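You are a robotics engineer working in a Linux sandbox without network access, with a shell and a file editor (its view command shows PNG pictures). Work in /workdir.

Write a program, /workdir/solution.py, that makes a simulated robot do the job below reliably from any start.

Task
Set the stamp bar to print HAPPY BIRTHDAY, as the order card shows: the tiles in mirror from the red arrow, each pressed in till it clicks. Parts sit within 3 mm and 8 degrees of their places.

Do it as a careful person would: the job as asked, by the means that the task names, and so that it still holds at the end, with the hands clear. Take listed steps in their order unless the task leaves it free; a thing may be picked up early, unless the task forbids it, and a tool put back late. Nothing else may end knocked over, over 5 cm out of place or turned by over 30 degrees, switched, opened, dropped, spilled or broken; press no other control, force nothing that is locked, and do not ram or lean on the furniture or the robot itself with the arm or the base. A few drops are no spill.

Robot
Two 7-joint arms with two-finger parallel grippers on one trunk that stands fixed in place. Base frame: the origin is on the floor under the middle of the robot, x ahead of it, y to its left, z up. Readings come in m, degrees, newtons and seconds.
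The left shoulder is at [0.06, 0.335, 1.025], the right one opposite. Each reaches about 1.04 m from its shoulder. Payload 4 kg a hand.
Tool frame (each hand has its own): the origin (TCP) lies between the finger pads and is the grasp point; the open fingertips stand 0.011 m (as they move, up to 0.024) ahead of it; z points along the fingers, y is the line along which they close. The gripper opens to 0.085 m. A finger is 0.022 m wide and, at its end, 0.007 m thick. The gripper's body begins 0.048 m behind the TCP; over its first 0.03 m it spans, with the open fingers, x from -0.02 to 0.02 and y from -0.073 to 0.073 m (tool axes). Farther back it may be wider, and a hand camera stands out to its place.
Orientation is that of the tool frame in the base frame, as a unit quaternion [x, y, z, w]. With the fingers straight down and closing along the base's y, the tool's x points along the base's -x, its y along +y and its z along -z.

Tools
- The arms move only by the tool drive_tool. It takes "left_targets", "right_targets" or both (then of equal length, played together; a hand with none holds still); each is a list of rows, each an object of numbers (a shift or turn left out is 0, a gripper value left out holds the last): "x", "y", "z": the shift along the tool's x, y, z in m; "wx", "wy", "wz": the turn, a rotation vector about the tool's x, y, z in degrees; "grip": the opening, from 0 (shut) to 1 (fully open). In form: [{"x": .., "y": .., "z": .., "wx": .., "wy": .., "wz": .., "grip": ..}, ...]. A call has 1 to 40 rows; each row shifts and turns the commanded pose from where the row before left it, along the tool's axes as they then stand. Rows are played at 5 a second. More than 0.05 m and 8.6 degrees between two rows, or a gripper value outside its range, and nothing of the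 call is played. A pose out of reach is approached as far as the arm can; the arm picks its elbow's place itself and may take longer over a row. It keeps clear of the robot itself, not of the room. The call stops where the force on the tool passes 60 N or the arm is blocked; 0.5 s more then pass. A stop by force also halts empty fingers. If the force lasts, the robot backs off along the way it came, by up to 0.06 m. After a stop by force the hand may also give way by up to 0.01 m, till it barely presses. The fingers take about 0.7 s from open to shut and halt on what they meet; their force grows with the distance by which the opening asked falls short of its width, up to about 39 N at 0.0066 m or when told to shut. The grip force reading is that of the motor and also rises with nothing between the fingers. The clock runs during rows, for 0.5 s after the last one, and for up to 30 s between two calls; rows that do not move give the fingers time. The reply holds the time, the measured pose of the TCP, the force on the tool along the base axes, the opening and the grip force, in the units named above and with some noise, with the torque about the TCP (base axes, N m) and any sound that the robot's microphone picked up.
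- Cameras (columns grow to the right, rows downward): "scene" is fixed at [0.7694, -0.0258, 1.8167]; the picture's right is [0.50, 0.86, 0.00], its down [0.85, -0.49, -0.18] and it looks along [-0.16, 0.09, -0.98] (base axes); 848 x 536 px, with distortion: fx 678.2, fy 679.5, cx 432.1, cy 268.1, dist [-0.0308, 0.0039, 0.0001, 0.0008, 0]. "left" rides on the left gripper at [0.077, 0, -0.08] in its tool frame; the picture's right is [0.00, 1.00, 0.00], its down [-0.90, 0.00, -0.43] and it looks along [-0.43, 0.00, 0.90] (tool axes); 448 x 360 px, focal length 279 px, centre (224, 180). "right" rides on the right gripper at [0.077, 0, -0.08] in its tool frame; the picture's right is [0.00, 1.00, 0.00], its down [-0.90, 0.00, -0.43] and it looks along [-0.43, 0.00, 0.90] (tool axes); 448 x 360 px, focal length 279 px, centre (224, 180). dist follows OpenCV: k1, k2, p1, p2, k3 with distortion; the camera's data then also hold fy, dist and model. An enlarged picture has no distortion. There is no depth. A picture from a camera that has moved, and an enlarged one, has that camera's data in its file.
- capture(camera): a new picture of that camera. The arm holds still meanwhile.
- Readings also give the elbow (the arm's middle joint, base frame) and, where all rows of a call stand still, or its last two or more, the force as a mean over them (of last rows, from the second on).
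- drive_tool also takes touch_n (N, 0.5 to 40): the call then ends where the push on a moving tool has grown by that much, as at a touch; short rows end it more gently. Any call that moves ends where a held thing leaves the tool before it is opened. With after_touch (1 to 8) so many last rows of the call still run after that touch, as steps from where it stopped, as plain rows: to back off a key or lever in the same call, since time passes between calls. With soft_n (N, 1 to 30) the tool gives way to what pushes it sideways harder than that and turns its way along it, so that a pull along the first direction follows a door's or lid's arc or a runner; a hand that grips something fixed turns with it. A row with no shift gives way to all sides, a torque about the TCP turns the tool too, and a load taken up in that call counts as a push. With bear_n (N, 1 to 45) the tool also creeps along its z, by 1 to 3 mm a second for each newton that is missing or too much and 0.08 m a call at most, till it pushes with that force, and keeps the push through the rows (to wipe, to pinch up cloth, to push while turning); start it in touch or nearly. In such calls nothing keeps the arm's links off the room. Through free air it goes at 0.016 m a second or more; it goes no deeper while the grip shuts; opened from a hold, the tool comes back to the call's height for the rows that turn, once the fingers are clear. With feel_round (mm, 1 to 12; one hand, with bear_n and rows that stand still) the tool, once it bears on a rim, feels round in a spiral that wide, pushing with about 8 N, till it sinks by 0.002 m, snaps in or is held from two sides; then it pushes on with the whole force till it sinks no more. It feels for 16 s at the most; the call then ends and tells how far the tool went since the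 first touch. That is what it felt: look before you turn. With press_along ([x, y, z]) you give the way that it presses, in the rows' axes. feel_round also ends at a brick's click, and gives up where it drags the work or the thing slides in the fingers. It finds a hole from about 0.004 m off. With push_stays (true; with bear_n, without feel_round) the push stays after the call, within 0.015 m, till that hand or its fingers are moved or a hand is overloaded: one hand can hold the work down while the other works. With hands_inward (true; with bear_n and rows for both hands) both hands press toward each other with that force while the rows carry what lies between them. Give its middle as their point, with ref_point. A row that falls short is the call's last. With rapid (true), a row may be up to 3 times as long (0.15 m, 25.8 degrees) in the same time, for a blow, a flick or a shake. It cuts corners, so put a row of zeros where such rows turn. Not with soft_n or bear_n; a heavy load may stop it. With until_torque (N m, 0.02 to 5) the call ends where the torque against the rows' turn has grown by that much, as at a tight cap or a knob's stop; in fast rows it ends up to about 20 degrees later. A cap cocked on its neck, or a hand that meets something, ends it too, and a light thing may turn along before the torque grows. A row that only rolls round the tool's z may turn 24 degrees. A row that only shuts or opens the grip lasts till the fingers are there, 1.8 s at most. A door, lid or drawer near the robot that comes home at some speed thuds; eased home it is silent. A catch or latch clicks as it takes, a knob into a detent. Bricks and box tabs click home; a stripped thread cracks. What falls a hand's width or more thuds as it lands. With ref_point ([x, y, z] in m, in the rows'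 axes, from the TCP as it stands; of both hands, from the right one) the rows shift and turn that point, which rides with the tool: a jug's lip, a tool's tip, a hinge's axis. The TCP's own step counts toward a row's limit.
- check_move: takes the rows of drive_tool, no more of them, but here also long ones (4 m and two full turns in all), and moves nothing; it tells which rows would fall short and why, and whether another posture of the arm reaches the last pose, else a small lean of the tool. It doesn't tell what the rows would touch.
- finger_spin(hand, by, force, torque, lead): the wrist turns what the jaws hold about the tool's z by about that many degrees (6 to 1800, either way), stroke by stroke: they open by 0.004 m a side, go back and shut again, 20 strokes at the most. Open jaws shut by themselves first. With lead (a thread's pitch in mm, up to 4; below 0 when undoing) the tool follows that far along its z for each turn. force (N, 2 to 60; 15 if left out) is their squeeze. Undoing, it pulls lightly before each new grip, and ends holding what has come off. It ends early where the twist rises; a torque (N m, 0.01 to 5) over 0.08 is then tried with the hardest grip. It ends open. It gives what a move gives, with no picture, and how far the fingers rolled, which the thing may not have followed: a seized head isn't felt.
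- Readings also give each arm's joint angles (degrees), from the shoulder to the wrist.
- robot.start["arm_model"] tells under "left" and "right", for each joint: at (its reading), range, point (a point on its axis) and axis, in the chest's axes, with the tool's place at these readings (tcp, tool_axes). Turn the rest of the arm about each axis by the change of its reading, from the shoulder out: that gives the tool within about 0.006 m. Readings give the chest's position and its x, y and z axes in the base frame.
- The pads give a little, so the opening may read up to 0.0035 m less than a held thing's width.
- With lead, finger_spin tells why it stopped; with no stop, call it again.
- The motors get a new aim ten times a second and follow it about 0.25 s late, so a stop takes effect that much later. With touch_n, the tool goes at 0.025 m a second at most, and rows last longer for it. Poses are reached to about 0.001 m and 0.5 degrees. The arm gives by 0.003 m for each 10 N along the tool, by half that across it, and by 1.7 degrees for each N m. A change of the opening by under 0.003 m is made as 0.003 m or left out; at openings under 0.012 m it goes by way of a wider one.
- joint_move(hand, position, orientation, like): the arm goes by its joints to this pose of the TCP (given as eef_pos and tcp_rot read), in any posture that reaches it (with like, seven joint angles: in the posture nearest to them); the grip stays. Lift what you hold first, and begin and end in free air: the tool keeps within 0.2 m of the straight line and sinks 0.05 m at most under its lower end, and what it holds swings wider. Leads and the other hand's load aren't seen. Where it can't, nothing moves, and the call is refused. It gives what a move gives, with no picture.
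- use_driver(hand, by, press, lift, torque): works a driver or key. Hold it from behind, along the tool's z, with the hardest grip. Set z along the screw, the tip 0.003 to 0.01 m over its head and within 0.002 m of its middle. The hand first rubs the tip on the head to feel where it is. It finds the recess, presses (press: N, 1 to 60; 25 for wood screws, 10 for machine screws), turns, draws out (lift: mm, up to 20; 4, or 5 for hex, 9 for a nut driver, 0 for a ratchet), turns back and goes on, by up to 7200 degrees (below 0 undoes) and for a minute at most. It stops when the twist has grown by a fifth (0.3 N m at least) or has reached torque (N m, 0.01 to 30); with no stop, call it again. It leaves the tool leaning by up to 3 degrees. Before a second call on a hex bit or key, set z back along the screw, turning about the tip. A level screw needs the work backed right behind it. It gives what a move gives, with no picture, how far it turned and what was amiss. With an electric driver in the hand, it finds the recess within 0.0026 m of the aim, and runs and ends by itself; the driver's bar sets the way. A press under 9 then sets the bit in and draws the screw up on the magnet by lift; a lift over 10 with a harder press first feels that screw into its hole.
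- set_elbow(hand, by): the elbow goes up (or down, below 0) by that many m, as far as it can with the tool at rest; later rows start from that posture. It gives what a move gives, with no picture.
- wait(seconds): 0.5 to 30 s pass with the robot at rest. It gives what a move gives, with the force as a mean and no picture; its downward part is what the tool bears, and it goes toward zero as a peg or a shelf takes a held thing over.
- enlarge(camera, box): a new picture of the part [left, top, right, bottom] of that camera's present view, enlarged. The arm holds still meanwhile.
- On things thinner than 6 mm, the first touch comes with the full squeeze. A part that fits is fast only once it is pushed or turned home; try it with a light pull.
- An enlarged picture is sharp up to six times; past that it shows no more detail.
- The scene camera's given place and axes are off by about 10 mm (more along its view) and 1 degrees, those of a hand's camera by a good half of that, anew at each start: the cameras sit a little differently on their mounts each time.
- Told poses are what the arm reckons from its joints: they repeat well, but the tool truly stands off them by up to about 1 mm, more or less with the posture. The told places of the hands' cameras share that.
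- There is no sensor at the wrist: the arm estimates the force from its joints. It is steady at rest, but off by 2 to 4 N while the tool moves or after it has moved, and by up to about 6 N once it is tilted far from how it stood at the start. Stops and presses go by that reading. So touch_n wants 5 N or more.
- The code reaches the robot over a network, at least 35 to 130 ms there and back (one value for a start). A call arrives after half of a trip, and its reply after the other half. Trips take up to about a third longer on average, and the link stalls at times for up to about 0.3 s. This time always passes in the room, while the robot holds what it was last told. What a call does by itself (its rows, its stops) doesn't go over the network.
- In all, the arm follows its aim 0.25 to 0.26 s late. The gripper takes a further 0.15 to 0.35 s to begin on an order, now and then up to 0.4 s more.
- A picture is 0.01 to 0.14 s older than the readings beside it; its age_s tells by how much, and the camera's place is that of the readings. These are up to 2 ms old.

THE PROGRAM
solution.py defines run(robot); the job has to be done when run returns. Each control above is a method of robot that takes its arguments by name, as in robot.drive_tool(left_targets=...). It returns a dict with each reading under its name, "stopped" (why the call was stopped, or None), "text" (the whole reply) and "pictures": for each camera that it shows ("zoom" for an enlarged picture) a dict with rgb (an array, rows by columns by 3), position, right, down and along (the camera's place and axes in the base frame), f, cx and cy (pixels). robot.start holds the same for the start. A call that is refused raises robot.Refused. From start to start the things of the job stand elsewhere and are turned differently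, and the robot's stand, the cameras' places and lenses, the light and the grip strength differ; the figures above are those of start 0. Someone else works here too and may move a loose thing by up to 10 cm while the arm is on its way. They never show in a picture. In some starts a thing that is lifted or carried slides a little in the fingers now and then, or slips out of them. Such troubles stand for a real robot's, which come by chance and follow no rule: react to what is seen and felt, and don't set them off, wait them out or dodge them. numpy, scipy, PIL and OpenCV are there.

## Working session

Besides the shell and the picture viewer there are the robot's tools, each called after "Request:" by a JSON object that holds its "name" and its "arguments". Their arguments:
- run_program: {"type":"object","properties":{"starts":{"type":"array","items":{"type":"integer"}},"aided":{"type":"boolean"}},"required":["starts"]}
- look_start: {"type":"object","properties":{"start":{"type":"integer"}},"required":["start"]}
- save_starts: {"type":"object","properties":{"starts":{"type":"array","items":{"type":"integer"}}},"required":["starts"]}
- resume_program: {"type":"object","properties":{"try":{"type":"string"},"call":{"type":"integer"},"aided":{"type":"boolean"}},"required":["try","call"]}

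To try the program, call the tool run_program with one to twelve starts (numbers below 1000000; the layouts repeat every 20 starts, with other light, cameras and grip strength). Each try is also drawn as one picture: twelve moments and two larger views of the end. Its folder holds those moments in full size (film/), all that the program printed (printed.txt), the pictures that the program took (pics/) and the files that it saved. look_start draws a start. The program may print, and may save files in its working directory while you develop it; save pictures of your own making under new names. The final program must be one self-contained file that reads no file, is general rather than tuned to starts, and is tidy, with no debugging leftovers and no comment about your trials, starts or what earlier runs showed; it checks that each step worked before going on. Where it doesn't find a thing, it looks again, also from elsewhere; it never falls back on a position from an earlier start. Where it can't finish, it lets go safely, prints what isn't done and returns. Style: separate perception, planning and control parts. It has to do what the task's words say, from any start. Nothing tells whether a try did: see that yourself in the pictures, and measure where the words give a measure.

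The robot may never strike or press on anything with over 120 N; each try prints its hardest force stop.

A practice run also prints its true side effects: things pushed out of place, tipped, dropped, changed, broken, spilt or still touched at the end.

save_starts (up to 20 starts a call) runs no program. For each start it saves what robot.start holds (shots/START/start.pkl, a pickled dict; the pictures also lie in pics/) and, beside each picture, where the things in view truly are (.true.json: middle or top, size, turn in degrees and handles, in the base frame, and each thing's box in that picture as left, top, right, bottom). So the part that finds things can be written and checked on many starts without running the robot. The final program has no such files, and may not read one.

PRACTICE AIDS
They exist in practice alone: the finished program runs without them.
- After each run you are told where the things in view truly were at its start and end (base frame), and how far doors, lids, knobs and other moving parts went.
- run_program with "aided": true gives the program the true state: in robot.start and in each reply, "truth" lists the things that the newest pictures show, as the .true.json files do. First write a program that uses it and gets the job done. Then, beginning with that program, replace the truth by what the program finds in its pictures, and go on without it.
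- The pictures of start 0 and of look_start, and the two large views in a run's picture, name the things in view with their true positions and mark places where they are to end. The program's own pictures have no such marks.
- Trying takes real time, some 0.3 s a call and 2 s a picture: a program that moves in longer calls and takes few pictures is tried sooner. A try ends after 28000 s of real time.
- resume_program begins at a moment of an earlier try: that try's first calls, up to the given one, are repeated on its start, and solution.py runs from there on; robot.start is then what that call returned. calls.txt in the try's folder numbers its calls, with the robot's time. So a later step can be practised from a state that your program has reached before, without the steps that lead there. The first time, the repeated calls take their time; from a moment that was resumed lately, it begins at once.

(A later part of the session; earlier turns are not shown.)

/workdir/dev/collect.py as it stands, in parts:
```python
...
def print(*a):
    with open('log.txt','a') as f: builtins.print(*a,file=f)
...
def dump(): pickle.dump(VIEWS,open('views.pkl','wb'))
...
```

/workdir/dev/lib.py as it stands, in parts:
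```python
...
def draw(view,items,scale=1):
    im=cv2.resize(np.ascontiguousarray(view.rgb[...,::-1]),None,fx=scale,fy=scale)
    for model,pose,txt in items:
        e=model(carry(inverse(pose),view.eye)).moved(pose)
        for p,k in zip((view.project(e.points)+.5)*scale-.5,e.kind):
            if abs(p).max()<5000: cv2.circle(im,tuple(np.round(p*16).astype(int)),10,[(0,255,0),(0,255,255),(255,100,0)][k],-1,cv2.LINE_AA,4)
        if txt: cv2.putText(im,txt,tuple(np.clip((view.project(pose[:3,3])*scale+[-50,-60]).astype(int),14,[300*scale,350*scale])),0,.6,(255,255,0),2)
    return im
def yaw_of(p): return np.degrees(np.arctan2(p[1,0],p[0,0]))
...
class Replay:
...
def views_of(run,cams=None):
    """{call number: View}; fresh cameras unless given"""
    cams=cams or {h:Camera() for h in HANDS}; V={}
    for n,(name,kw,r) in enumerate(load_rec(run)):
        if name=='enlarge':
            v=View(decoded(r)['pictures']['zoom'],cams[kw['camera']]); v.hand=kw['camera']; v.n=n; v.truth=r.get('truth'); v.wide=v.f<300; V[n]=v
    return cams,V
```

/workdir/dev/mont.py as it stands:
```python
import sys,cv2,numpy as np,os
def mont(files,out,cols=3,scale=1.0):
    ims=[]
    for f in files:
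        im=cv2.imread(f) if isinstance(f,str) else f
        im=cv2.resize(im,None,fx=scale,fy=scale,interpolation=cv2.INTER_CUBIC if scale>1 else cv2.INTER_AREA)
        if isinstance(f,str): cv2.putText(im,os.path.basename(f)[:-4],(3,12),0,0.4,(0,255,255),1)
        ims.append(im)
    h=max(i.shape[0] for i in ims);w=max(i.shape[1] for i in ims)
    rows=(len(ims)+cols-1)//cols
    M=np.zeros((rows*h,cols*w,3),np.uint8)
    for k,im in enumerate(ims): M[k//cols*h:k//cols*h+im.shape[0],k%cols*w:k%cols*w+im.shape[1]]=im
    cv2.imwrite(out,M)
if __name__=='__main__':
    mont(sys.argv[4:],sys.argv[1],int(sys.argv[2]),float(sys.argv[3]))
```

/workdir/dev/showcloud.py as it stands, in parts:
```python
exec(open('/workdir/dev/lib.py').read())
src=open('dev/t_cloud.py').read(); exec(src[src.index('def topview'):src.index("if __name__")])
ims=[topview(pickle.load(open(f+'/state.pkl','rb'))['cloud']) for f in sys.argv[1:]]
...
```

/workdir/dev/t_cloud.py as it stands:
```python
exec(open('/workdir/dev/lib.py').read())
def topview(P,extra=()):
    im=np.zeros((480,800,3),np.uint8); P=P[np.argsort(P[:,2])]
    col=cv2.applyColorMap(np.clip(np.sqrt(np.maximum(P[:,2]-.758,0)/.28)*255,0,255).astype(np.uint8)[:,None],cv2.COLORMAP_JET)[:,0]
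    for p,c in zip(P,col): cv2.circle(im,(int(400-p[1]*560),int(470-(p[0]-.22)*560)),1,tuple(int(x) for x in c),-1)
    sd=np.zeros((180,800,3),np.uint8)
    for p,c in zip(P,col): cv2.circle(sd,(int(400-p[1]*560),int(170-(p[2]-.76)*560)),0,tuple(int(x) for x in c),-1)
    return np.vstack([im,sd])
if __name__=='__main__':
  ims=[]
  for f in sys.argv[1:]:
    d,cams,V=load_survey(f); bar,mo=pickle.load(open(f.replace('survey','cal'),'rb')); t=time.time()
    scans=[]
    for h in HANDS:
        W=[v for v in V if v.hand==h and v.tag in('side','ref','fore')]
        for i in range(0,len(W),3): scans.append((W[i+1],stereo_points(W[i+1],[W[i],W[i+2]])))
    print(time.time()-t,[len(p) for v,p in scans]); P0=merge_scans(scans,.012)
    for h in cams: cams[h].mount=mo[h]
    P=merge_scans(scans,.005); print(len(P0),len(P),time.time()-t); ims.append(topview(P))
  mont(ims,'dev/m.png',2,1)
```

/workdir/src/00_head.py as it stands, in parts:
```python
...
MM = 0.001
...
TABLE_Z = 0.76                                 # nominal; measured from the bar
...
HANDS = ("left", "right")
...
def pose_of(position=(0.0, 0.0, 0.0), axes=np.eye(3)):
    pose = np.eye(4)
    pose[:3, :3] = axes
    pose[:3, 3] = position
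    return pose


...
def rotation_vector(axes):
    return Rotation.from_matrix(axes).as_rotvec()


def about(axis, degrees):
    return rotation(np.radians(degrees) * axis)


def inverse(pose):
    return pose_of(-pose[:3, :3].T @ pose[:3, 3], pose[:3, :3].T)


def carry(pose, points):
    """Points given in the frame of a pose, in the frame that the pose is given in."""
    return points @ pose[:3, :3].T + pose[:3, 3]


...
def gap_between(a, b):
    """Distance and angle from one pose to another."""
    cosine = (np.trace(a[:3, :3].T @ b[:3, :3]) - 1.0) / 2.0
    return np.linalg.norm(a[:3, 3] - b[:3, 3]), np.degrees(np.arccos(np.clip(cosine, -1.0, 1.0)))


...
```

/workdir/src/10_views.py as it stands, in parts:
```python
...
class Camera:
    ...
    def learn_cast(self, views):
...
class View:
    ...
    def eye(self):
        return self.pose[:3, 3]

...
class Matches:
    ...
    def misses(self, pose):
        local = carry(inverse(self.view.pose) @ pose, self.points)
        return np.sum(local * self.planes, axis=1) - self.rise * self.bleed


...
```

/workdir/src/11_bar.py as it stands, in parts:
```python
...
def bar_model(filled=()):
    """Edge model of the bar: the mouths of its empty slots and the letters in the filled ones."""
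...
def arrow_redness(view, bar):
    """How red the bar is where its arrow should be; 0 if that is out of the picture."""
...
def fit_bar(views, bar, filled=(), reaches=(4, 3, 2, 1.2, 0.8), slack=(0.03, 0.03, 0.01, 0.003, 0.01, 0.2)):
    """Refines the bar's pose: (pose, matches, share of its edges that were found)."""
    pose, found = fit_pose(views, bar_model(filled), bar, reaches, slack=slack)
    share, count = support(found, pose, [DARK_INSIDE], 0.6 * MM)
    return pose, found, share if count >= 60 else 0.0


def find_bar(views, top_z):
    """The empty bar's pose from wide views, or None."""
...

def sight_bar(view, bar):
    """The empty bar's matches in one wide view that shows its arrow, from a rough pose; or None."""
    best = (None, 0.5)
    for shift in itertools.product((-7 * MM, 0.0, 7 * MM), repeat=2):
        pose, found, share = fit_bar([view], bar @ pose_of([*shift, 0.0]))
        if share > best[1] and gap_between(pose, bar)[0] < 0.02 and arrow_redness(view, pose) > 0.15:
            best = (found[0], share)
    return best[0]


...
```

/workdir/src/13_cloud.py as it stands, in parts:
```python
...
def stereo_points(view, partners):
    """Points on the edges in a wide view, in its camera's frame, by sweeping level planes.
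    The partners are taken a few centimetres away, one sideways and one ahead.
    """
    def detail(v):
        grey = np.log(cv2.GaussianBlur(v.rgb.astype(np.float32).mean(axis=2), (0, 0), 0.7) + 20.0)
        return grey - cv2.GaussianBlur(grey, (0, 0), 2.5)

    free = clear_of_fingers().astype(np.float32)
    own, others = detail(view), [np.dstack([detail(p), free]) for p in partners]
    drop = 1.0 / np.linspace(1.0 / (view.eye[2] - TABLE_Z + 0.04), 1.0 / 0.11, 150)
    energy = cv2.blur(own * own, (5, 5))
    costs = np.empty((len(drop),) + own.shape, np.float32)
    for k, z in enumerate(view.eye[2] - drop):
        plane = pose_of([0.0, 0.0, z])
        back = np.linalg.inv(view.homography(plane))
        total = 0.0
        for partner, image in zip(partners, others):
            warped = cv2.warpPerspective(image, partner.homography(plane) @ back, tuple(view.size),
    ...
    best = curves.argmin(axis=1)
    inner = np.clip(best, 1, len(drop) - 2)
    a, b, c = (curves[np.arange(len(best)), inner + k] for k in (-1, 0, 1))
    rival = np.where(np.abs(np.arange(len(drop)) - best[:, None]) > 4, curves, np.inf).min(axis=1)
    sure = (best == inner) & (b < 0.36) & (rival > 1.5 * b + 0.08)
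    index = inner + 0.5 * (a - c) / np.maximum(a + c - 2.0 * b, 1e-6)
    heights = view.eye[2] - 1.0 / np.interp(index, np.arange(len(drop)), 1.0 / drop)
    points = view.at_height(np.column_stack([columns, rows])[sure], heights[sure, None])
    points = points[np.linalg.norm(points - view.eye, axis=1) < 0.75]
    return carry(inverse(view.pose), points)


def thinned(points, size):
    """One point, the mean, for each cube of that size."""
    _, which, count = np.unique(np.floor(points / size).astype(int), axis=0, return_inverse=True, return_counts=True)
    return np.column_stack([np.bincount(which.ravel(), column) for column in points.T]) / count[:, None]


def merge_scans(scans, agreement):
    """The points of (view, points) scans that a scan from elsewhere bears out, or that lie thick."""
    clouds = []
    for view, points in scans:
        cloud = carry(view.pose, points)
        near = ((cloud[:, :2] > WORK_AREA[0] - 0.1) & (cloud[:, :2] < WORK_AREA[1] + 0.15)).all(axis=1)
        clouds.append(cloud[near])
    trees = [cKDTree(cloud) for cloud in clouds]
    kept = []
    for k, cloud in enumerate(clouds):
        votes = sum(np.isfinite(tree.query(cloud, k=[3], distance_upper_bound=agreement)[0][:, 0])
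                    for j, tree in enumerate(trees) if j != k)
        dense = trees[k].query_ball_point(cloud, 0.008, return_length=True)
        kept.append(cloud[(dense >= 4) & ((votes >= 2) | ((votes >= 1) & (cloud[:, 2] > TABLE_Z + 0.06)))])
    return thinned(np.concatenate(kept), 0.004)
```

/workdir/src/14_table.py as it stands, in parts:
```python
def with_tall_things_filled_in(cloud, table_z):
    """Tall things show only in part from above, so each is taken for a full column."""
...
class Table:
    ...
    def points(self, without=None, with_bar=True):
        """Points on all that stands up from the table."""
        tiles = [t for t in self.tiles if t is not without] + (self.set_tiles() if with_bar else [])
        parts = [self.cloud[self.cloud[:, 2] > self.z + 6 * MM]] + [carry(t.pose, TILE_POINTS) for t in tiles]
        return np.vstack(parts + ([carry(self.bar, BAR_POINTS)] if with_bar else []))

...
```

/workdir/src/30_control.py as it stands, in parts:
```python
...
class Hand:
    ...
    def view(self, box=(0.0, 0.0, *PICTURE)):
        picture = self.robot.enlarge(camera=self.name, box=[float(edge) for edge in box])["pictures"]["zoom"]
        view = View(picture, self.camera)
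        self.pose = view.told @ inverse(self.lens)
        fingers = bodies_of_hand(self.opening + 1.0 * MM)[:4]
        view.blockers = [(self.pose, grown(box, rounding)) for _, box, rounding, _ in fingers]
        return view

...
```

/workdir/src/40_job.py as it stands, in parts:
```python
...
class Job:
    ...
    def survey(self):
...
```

View /workdir/dev/m.png

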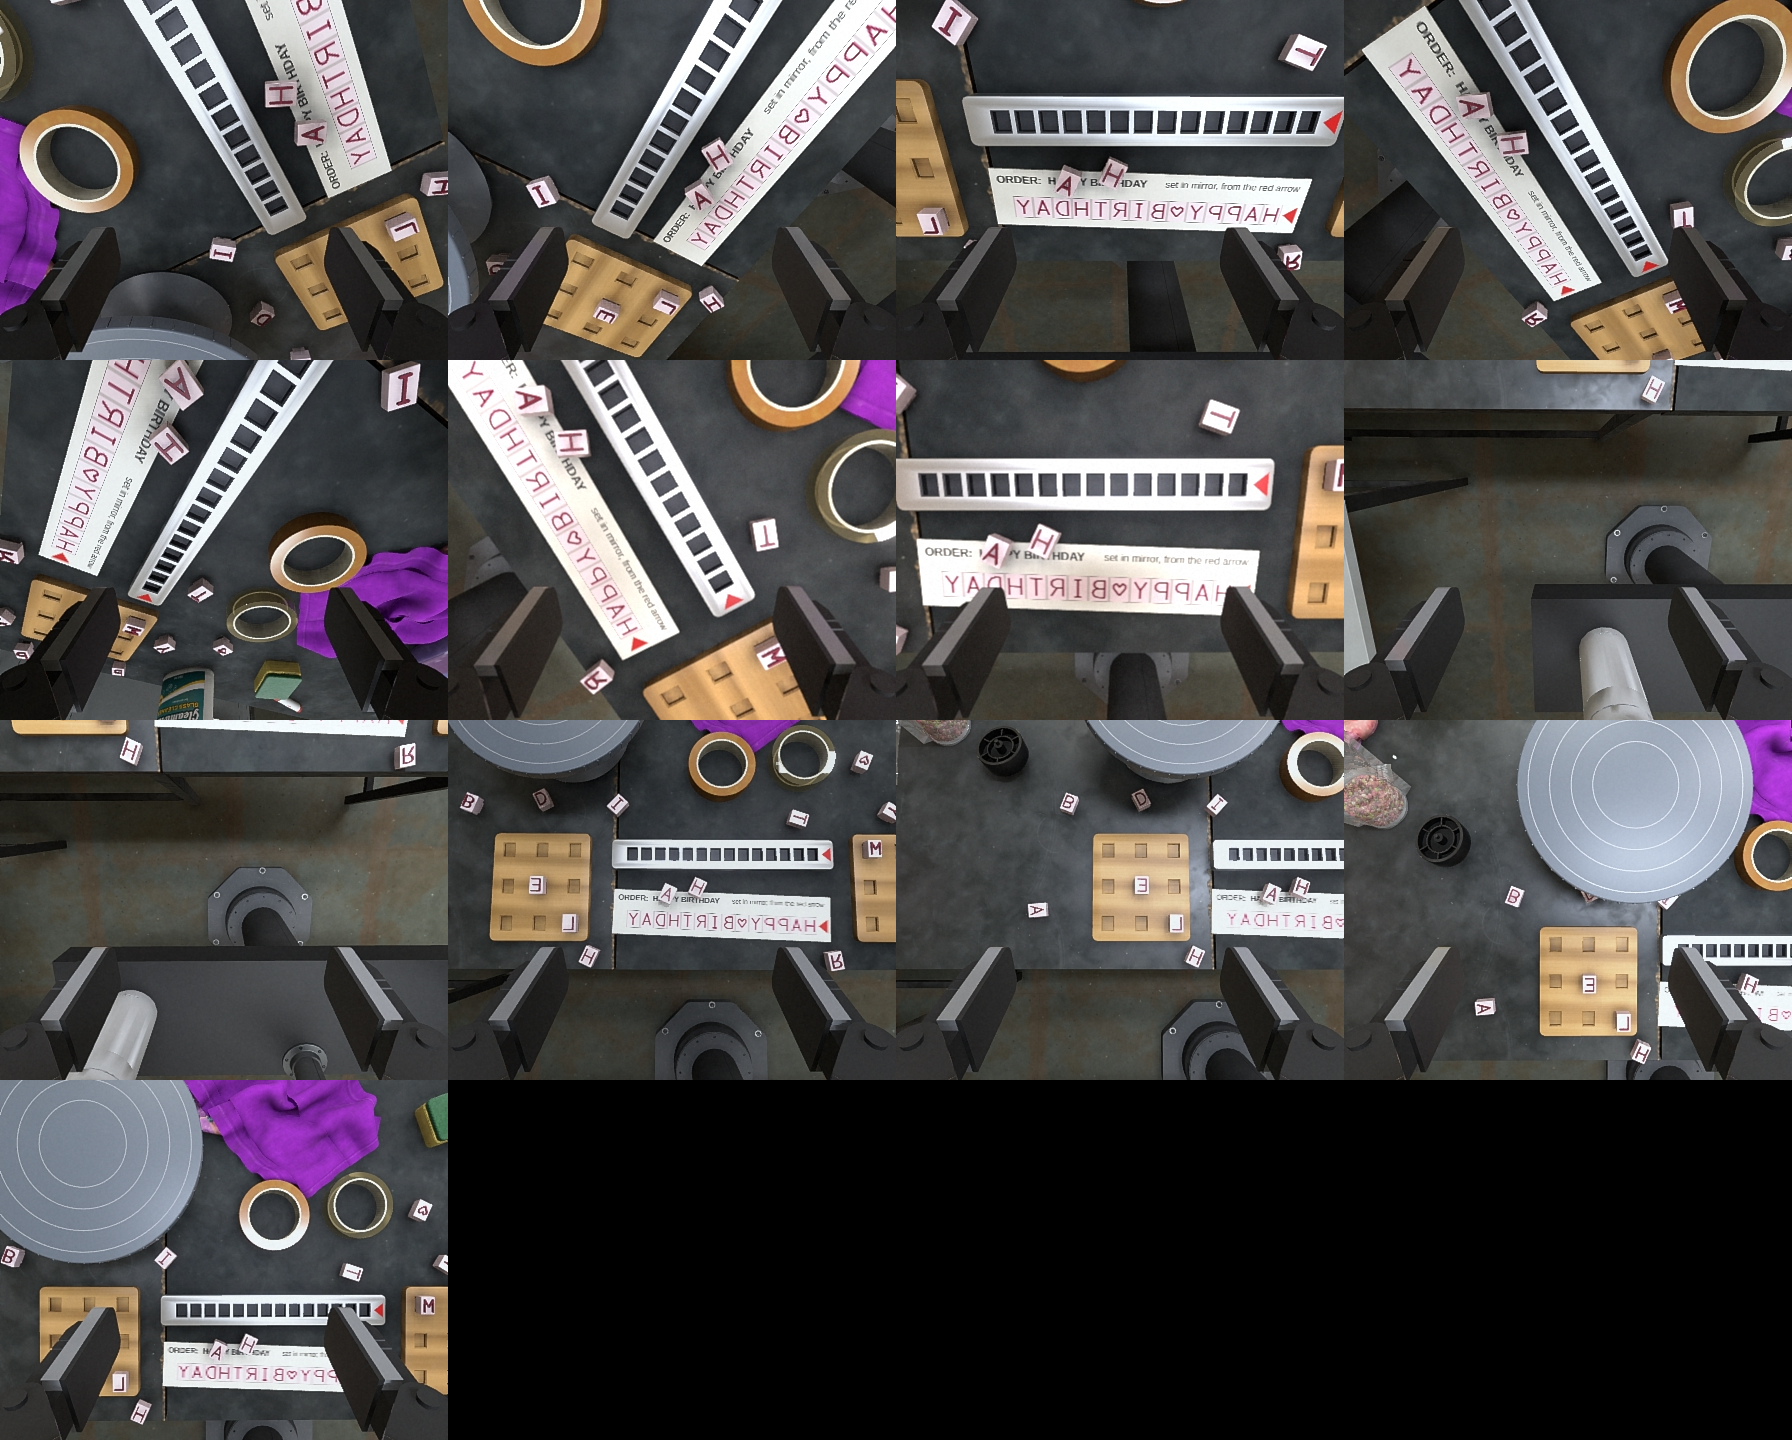

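```bash
cd /workdir; cat > dev/t.py <<'E'
exec(open('/workdir/dev/lib.py').read())
R=Replay('runs/006_start0'); job=Job(R)
_c=calibrate
def calibrate(cam,S,bar,top=None):
    b=_c(cam,S,bar,top); print(len(S),b[:3,3],round(yaw_of(b),2),b[:3,2],cam.mount[:3,3]*1000,np.degrees(rotation_vector(cam.mount[:3,:3])),np.array([np.sqrt(np.median(m.misses(b)**2))*1000 for m in S]).round(2),top); return b
import cProfile,pstats
pr=cProfile.Profile(); pr.enable()
try: job.survey()
except Done as e: print(e)
pr.disable(); pstats.Stats(pr).sort_stats('cumtime').print_stats(16)
E
python dev/t.py | cut -c1-200
```

```text
2 [0.653  0.0828 0.7787] -89.99 [-0.0001 -0.0011  1.    ] [0.041  0.0216 0.8821] [ 0.0014 -0.0015 -0.119 ] [0.27 0.17] None
3 [0.6523 0.0847 0.7789] -90.08 [-0.    -0.009  1.   ] [-2.2857 -0.2508  2.5698] [-0.1218  0.0784 -0.1086] [0.32 0.27 0.49] None
4 [0.6512 0.0877 0.7766] -90.87 [-0.0004 -0.0176  0.9998] [5.2539 1.6907 5.1483] [ 0.0535 -1.1909  0.2972] [0.87 0.51 0.54 0.53] None
5 [0.6501 0.088  0.7769] -91.27 [-0.0014 -0.0256  0.9997] [7.7452 2.2893 3.6171] [ 0.0238 -1.5544  0.4766] [1.23 0.48 0.54 0.44 0.45] None
6 [0.6499 0.0881 0.7755] -91.39 [-0.0019 -0.0341  0.9994] [8.5973 1.4483 3.8302] [-0.132  -1.7071  0.4574] [1.31 0.35 0.59 0.45 0.49 0.53] None
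7 [0.6502 0.0883 0.7752] -91.12 [-0.0009 -0.0355  0.9994] [9.55   1.2332 3.2376] [-0.1652 -1.9053  0.1772] [0.85 0.38 0.61 0.5  0.51 0.66 0.72] None
7 [0.6502 0.0883 0.7751] -91.12 [-0.0009 -0.0356  0.9994] [9.5269 1.1176 3.3519] [-0.1768 -1.9016  0.1815] [0.84 0.37 0.61 0.5  0.51 0.67 0.72] [0.6522 0.2062 0.7793]
2 [0.6564 0.0806 0.7823] -90.11 [-0.0002 -0.0011  1.    ] [-0.0321  0.4974  2.8671] [-0.2206  0.1974  0.2619] [0.14 0.18] None
3 [0.6503 0.0802 0.7825] -89.94 [-0.     -0.0015  1.    ] [1.4145 3.6861 3.5414] [-0.4972  0.0359  0.0837] [0.11 0.17 0.07] None
4 [0.651  0.0805 0.7829] -90.01 [-0.    -0.005  1.   ] [2.4292 3.1299 3.2839] [-0.4879 -0.1006  0.1104] [0.12 0.17 0.07 0.13] None
4 [0.651  0.0804 0.78  ] -89.94 [-0.     -0.0058  1.    ] [2.4653 2.2335 5.9429] [-0.5772 -0.0844  0.0431] [0.12 0.2  0.08 0.12] [0.6503 0.0051 0.7796]
         21139143 function calls (21135076 primitive calls) in 56.646 seconds

   Ordered by: cumulative time
   List reduced from 612 to 16 due to restriction <16>

   ncalls  tottime  percall  cumtime  percall filename:lineno(function)
        1    0.001    0.001   56.696   56.696 /workdir/src/40_job.py:80(survey)
      121    0.015    0.000   37.260    0.308 /workdir/src/12_tiles.py:384(tiles_in)
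      121    2.012    0.017   27.211    0.225 /workdir/src/12_tiles.py:329(tiles_by_shape)
      901    0.025    0.000   18.359    0.020 /workdir/src/12_tiles.py:216(settle_tile)
    25411    1.836    0.000   10.151    0.000 /workdir/src/12_tiles.py:87(block_edges)
      121    0.036    0.000   10.030    0.083 /workdir/src/12_tiles.py:292(tiles_by_letter)
     1114    0.507    0.000    9.642    0.009 /workdir/src/10_views.py:189(fit_pose)
        1    0.008    0.008    8.873    8.873 /workdir/src/40_job.py:58(scan)
       12    3.200    0.267    8.138    0.678 /workdir/src/13_cloud.py:5(stereo_points)
      861    0.729    0.001    8.030    0.009 /workdir/src/12_tiles.py:164(read_letter)
     5016    1.141    0.000    7.290    0.001 /workdir/src/10_views.py:153(match_edges)
    21024    3.614    0.000    6.259    0.000 {built-in method builtins.sum}
    20412    2.000    0.000    5.556    0.000 /workdir/src/12_tiles.py:28(relief_clearance)
        2    0.001    0.000    5.001    2.501 /workdir/src/40_job.py:103(calibrate)
    53183    0.652    0.000    4.509    0.000 /workdir/src/10_views.py:119(seen_from)
   882112    4.400    0.000    4.400    0.000 {method 'reduce' of 'numpy.ufunc' objects}
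```

```bash
cd /workdir; cat > dev/t.py <<'E'
exec(open('/workdir/dev/lib.py').read())
cams,V=views_of('runs/006_start0')
bar=pose_of([.65,.08,.779],about(Z,-90))
ims=[]
for n in (48,100,135,161,181,184,187,190,193):
    v=V[n]; v.camera.learn_cast([V[48],V[161]])
    p,f,sh=fit_bar([v],bar); m=sight_bar(v,bar)
    print(n,sh,p[:3,3],yaw_of(p),m is not None and np.median(m.misses(bar))*1000)
    ims.append(draw(v,[(bar_model(),p,None)],1.3))
mont(ims,'dev/m.png',3,1)
E
python dev/t.py | cut -c1-200
```

```text
48 0.9927844373683862 [0.6523 0.0828 0.7807] -90.10399191232297 0.0440959263759825
100 0.9892685153595094 [0.6518 0.0841 0.7795] -90.03614491997749 False
135 0.879169788131477 [0.653  0.0833 0.7784] -90.04826981804325 False
161 0.9288922800849101 [0.6533 0.0832 0.7807] -90.02694224086976 0.42859323577472364
181 0.996489000695263 [0.65   0.0764 0.7787] -90.28045806679204 False
184 0.9967679672677725 [0.6533 0.0779 0.7785] -90.25450064681868 False
187 0.9966647485425221 [0.654  0.0814 0.7792] -90.2782613090415 -0.005233588025131132
190 0.9967732687991224 [0.6509 0.084  0.7789] -90.16317934513741 0.5284164207302143
193 0.9959141554545261 [0.6476 0.0824 0.7786] -90.25219386379085 1.2257610374860837
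```

View /workdir/dev/m.png

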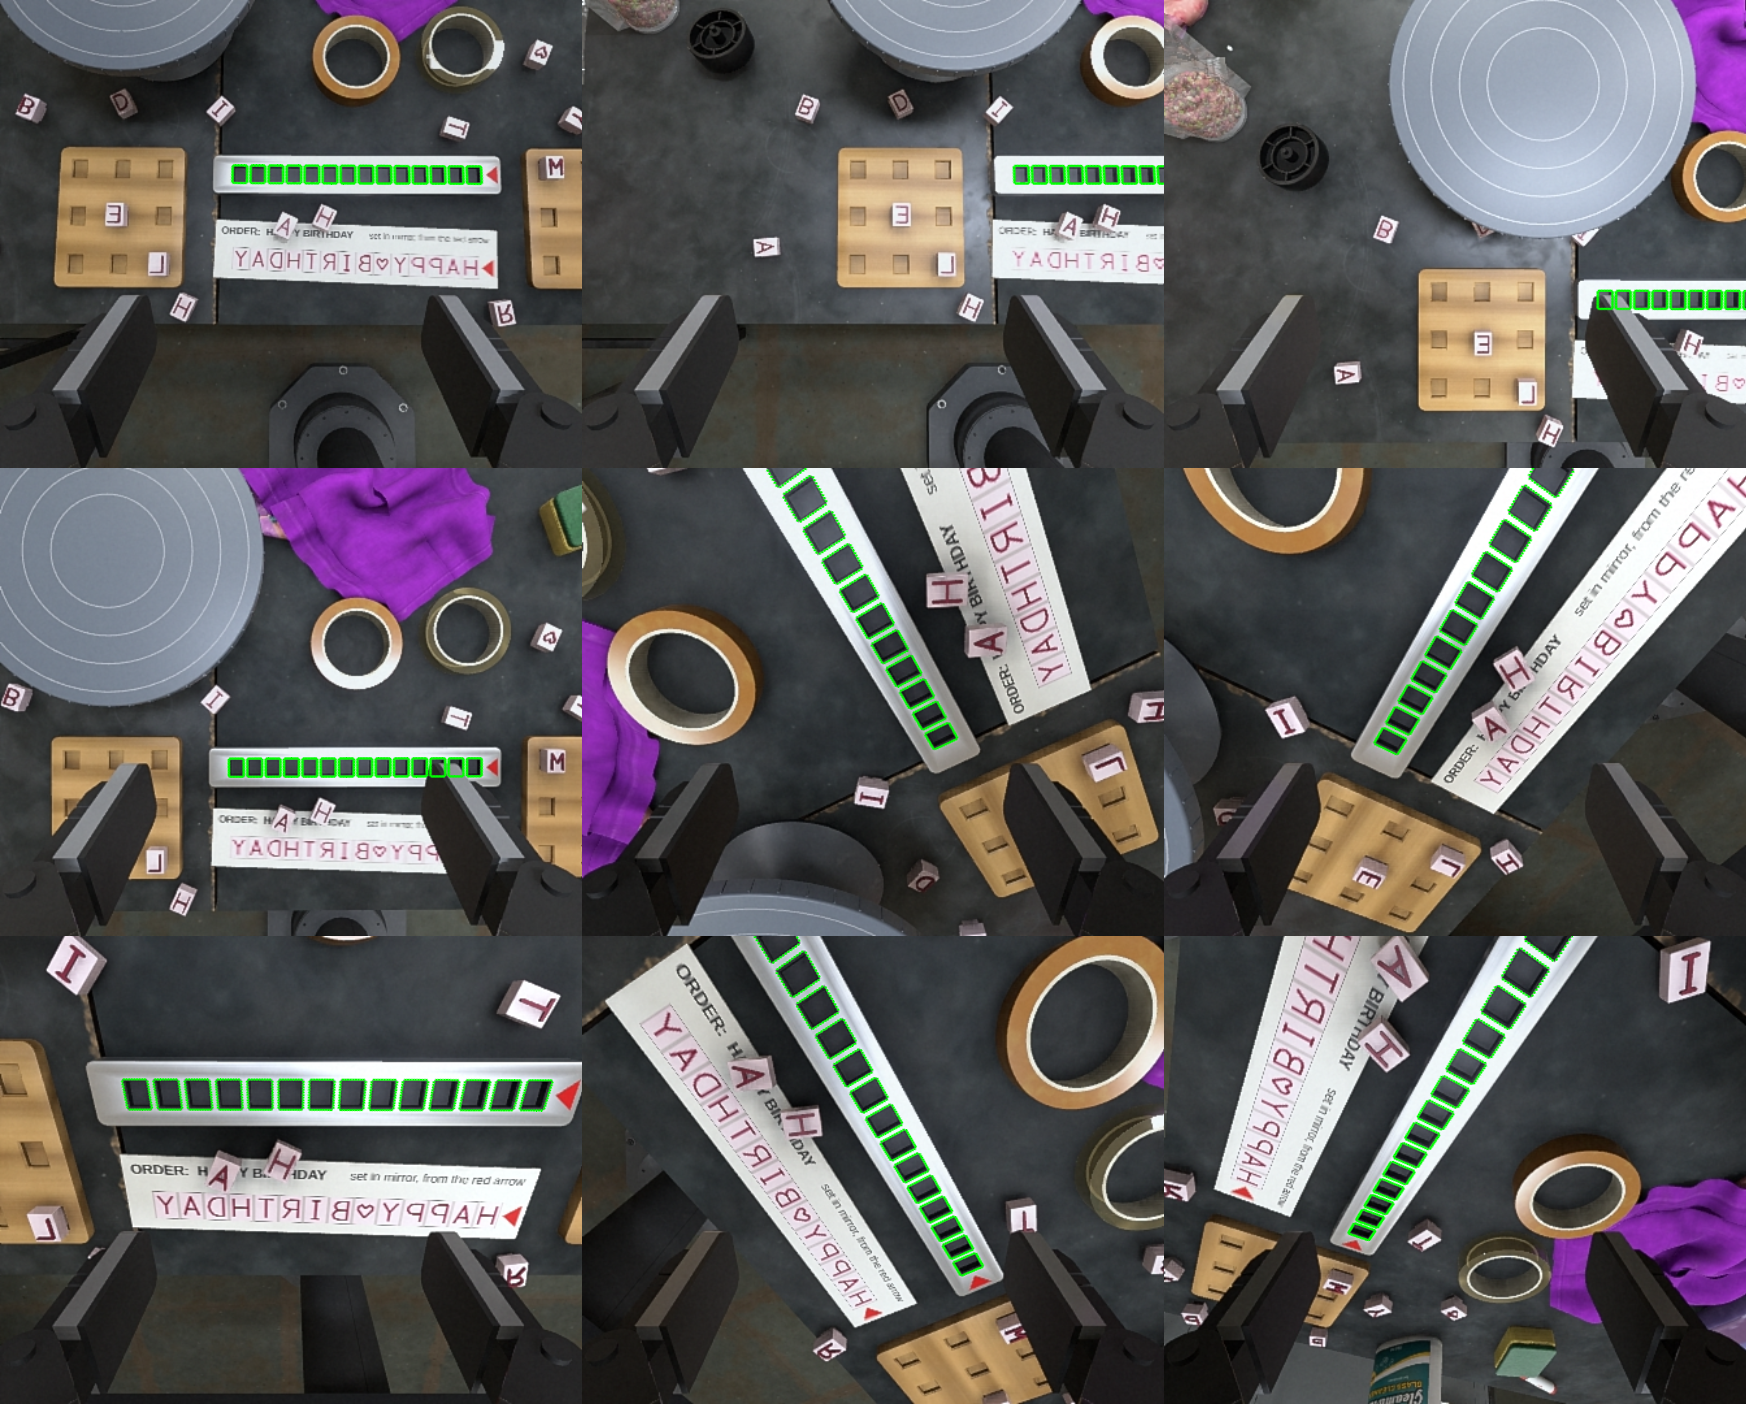

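```bash
cd /workdir; python - <<'E'
p='/workdir/src/11_bar.py'; s=open(p).read()
a=s.index('def sight_bar'); b=s.index('def calibrate')
s=s[:a]+'''def sight_bar(view, bar, with_arrow):
    """The empty bar's matches in one wide view, from a rough pose; or None.

    The slots are all alike, so it takes either the arrow or a pose that is less than half a slot off.
    """
    best = (None, 0.72)
    for along, across in itertools.product((0.0, -6 * MM, 6 * MM), (0.0, -7 * MM, 7 * MM) if with_arrow else (0.0,)):
        pose, found, share = fit_bar([view], bar @ pose_of([along, across, 0.0]))
        sure = arrow_redness(view, pose) > 0.15 or (not with_arrow and abs(carry(inverse(bar), pose[:3, 3])[0]) < 0.01)
        if share > best[1] and sure and gap_between(pose, bar)[0] < 0.025:
            best = (found[0], share)
            if share > 0.97:
                break
    return best[0]


'''+s[b:]
open(p,'w').write(s)
E
cat > dev/t.py <<'E'
exec(open('/workdir/dev/lib.py').read())
cams,V=views_of('runs/006_start0')
W=[v for v in V.values() if v.wide]
scans=[]
for h in HANDS:
    w=[v for v in W if v.hand==h]; cams[h].learn_cast(w[2:18:3])
    scans+=[(w[i+2],stereo_points(w[i+2],w[i:i+2])) for i in range(0,18,3)]
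bar0=find_bar([v for v,_ in scans if abs(v.eye[1])<.3],.779); print(bar0[:3,3])
for h,top in zip(HANDS,([0.6522,0.2062,0.7793],[0.6503,0.0051,0.7796])):
    S=[m for m in (sight_bar(v,bar0,True) for v,_ in scans if v.hand==h) if m]
    bar=calibrate(cams[h],S,bar0)
    for n in ((187,184,181,190,193) if h=='left' else (205,202)):
        m=sight_bar(V[n],bar,False)
        if m: S.append(m); bar=calibrate(cams[h],S,bar); print(len(S),bar[:3,3],cams[h].mount[:3,3]*1000,np.degrees(rotation_vector(cams[h].mount[:3,:3])))
    bar=calibrate(cams[h],S,bar,np.array(top)); print(bar[:3,3],bar[:3,2],cams[h].mount[:3,3]*1000,np.degrees(rotation_vector(cams[h].mount[:3,:3])),np.array([np.sqrt(np.median(m.misses(bar)**2))*1000 for m in S]).round(2))
pickle.dump(([(v.n,p) for v,p in scans],{h:(c.mount,c.cast) for h,c in cams.items()}),open('/tmp/scans.pkl','wb'))
src=open('dev/t_cloud.py').read(); exec(src[src.index('def topview'):src.index("if __name__")])
mont([topview(merge_scans(scans,.005)),topview(thinned(np.vstack([carry(v.pose,p) for v,p in scans]),.004))],'dev/m.png',2,1)
E
python dev/t.py | cut -c1-200
```

```text
[0.6523 0.0828 0.7807]
3 [0.6528 0.0802 0.7781] [0.0031 1.0487 1.8457] [ 0.0971  0.3393 -0.1707]
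4 [0.6507 0.0801 0.7776] [-0.1539  2.368   2.8569] [-0.0088  0.3835 -0.1618]
5 [0.6506 0.0801 0.7777] [-0.1163  2.5015  2.7471] [ 0.006   0.3803 -0.1683]
6 [0.6506 0.0801 0.7774] [0.0931 2.3569 2.9644] [-0.0217  0.3424 -0.1767]
7 [0.6506 0.0801 0.7789] [-0.0846  3.7867  1.7043] [ 0.1632  0.3796 -0.1713]
[0.6506 0.0801 0.7794] [-0.0003  0.0007  1.    ] [-0.0058  4.2773  1.299 ] [ 0.2176  0.3679 -0.2005] [0.32 0.2  0.11 0.07 0.08 0.18 0.11]
3 [0.6542 0.0825 0.7832] [0.0895 0.1665 2.3513] [-0.4685 -0.0325  0.1247]
4 [0.651  0.0805 0.7829] [2.4304 3.0841 3.2559] [-0.4997 -0.1028  0.1207]
[0.651  0.0804 0.7801] [-0.0001 -0.006   1.    ] [2.4657 2.1863 5.9216] [-0.5892 -0.0865  0.053 ] [0.12 0.24 0.12 0.08]
```

View /workdir/dev/m.png

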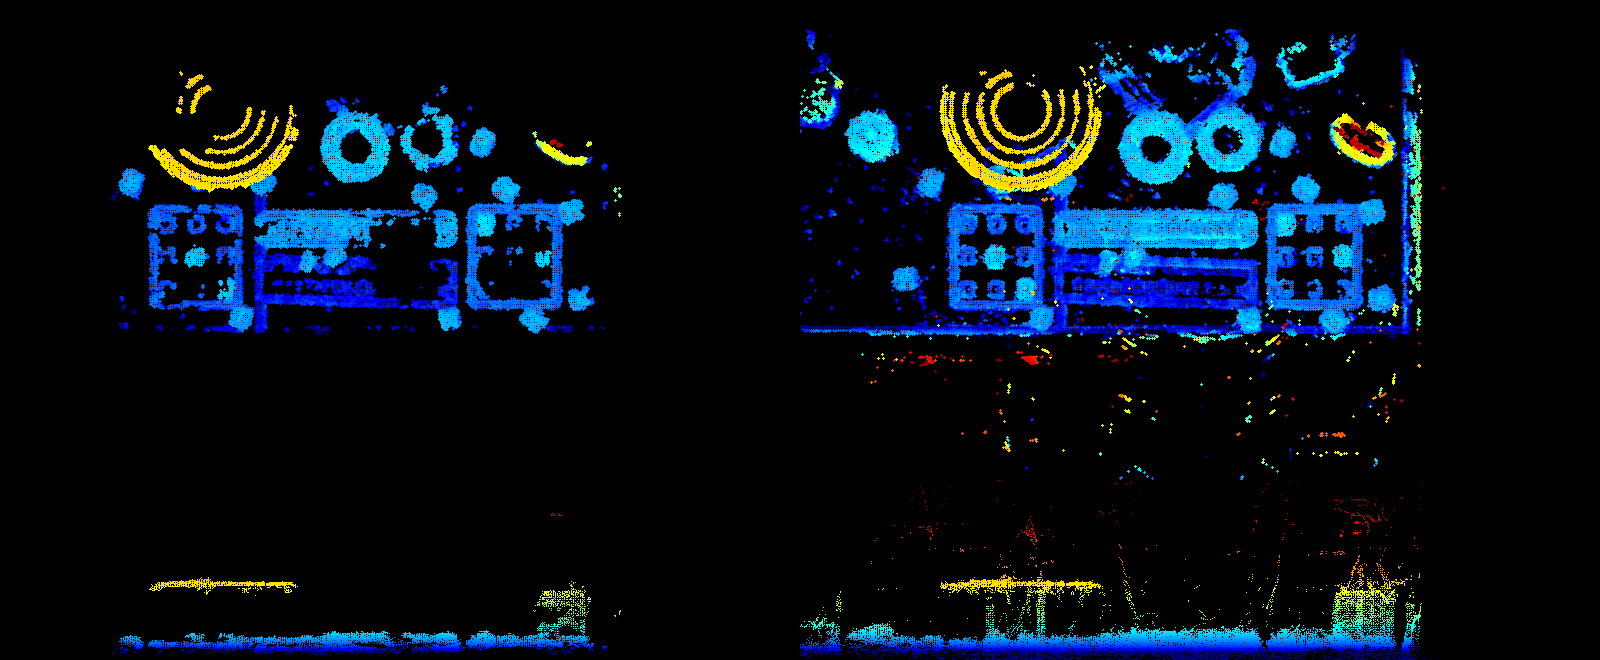

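```bash
cd /workdir; python - <<'E'
p='/workdir/src/13_cloud.py'; s=open(p).read()
s=s.replace("np.linspace(1.0 / (view.eye[2] - TABLE_Z + 0.04), 1.0 / 0.11, 150)","np.linspace(1.0 / (view.eye[2] + 0.3), 1.0 / 0.12, 160)")
s=s.replace("points = points[np.linalg.norm(points - view.eye, axis=1) < 0.75]","points = points[(np.linalg.norm(points - view.eye, axis=1) < 0.75) & (points[:, 2] > TABLE_Z - 0.04)]")
a=s.index("        dense = trees[k]"); b=s.index("    return thinned(np.concatenate(kept)")
s=s[:a]+'''        dense = trees[k].query_ball_point(cloud, 0.01, return_length=True)
        kept.append(cloud[dense >= np.where(votes > 0, 8, 36)])
'''+s[b:]
open(p,'w').write(s)
E
cat > dev/t.py <<'E'
exec(open('/workdir/dev/lib.py').read())
cams,V=views_of('runs/006_start0')
_,C=pickle.load(open('/tmp/scans.pkl','rb'))
W=[v for v in V.values() if v.wide]
scans=[]
for h in HANDS:
    w=[v for v in W if v.hand==h]
    scans+=[(w[i+2],stereo_points(w[i+2],w[i:i+2])) for i in range(0,18,3)]
src=open('dev/t_cloud.py').read(); exec(src[src.index('def topview'):src.index("if __name__")])
ims=[topview(merge_scans(scans,.012))]
for h in HANDS: cams[h].mount,cams[h].cast=C[h]
pickle.dump(([(v.n,p) for v,p in scans],C),open('/tmp/scans.pkl','wb'))
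ims+=[topview(merge_scans(scans,.005)),topview(thinned(np.vstack([carry(v.pose,p) for v,p in scans]),.004)),topview(with_tall_things_filled_in(merge_scans(scans,.005),.76))]
mont(ims,'dev/m.png',2,1)
E
python dev/t.py | cut -c1-200
```

```text
(no output)
```

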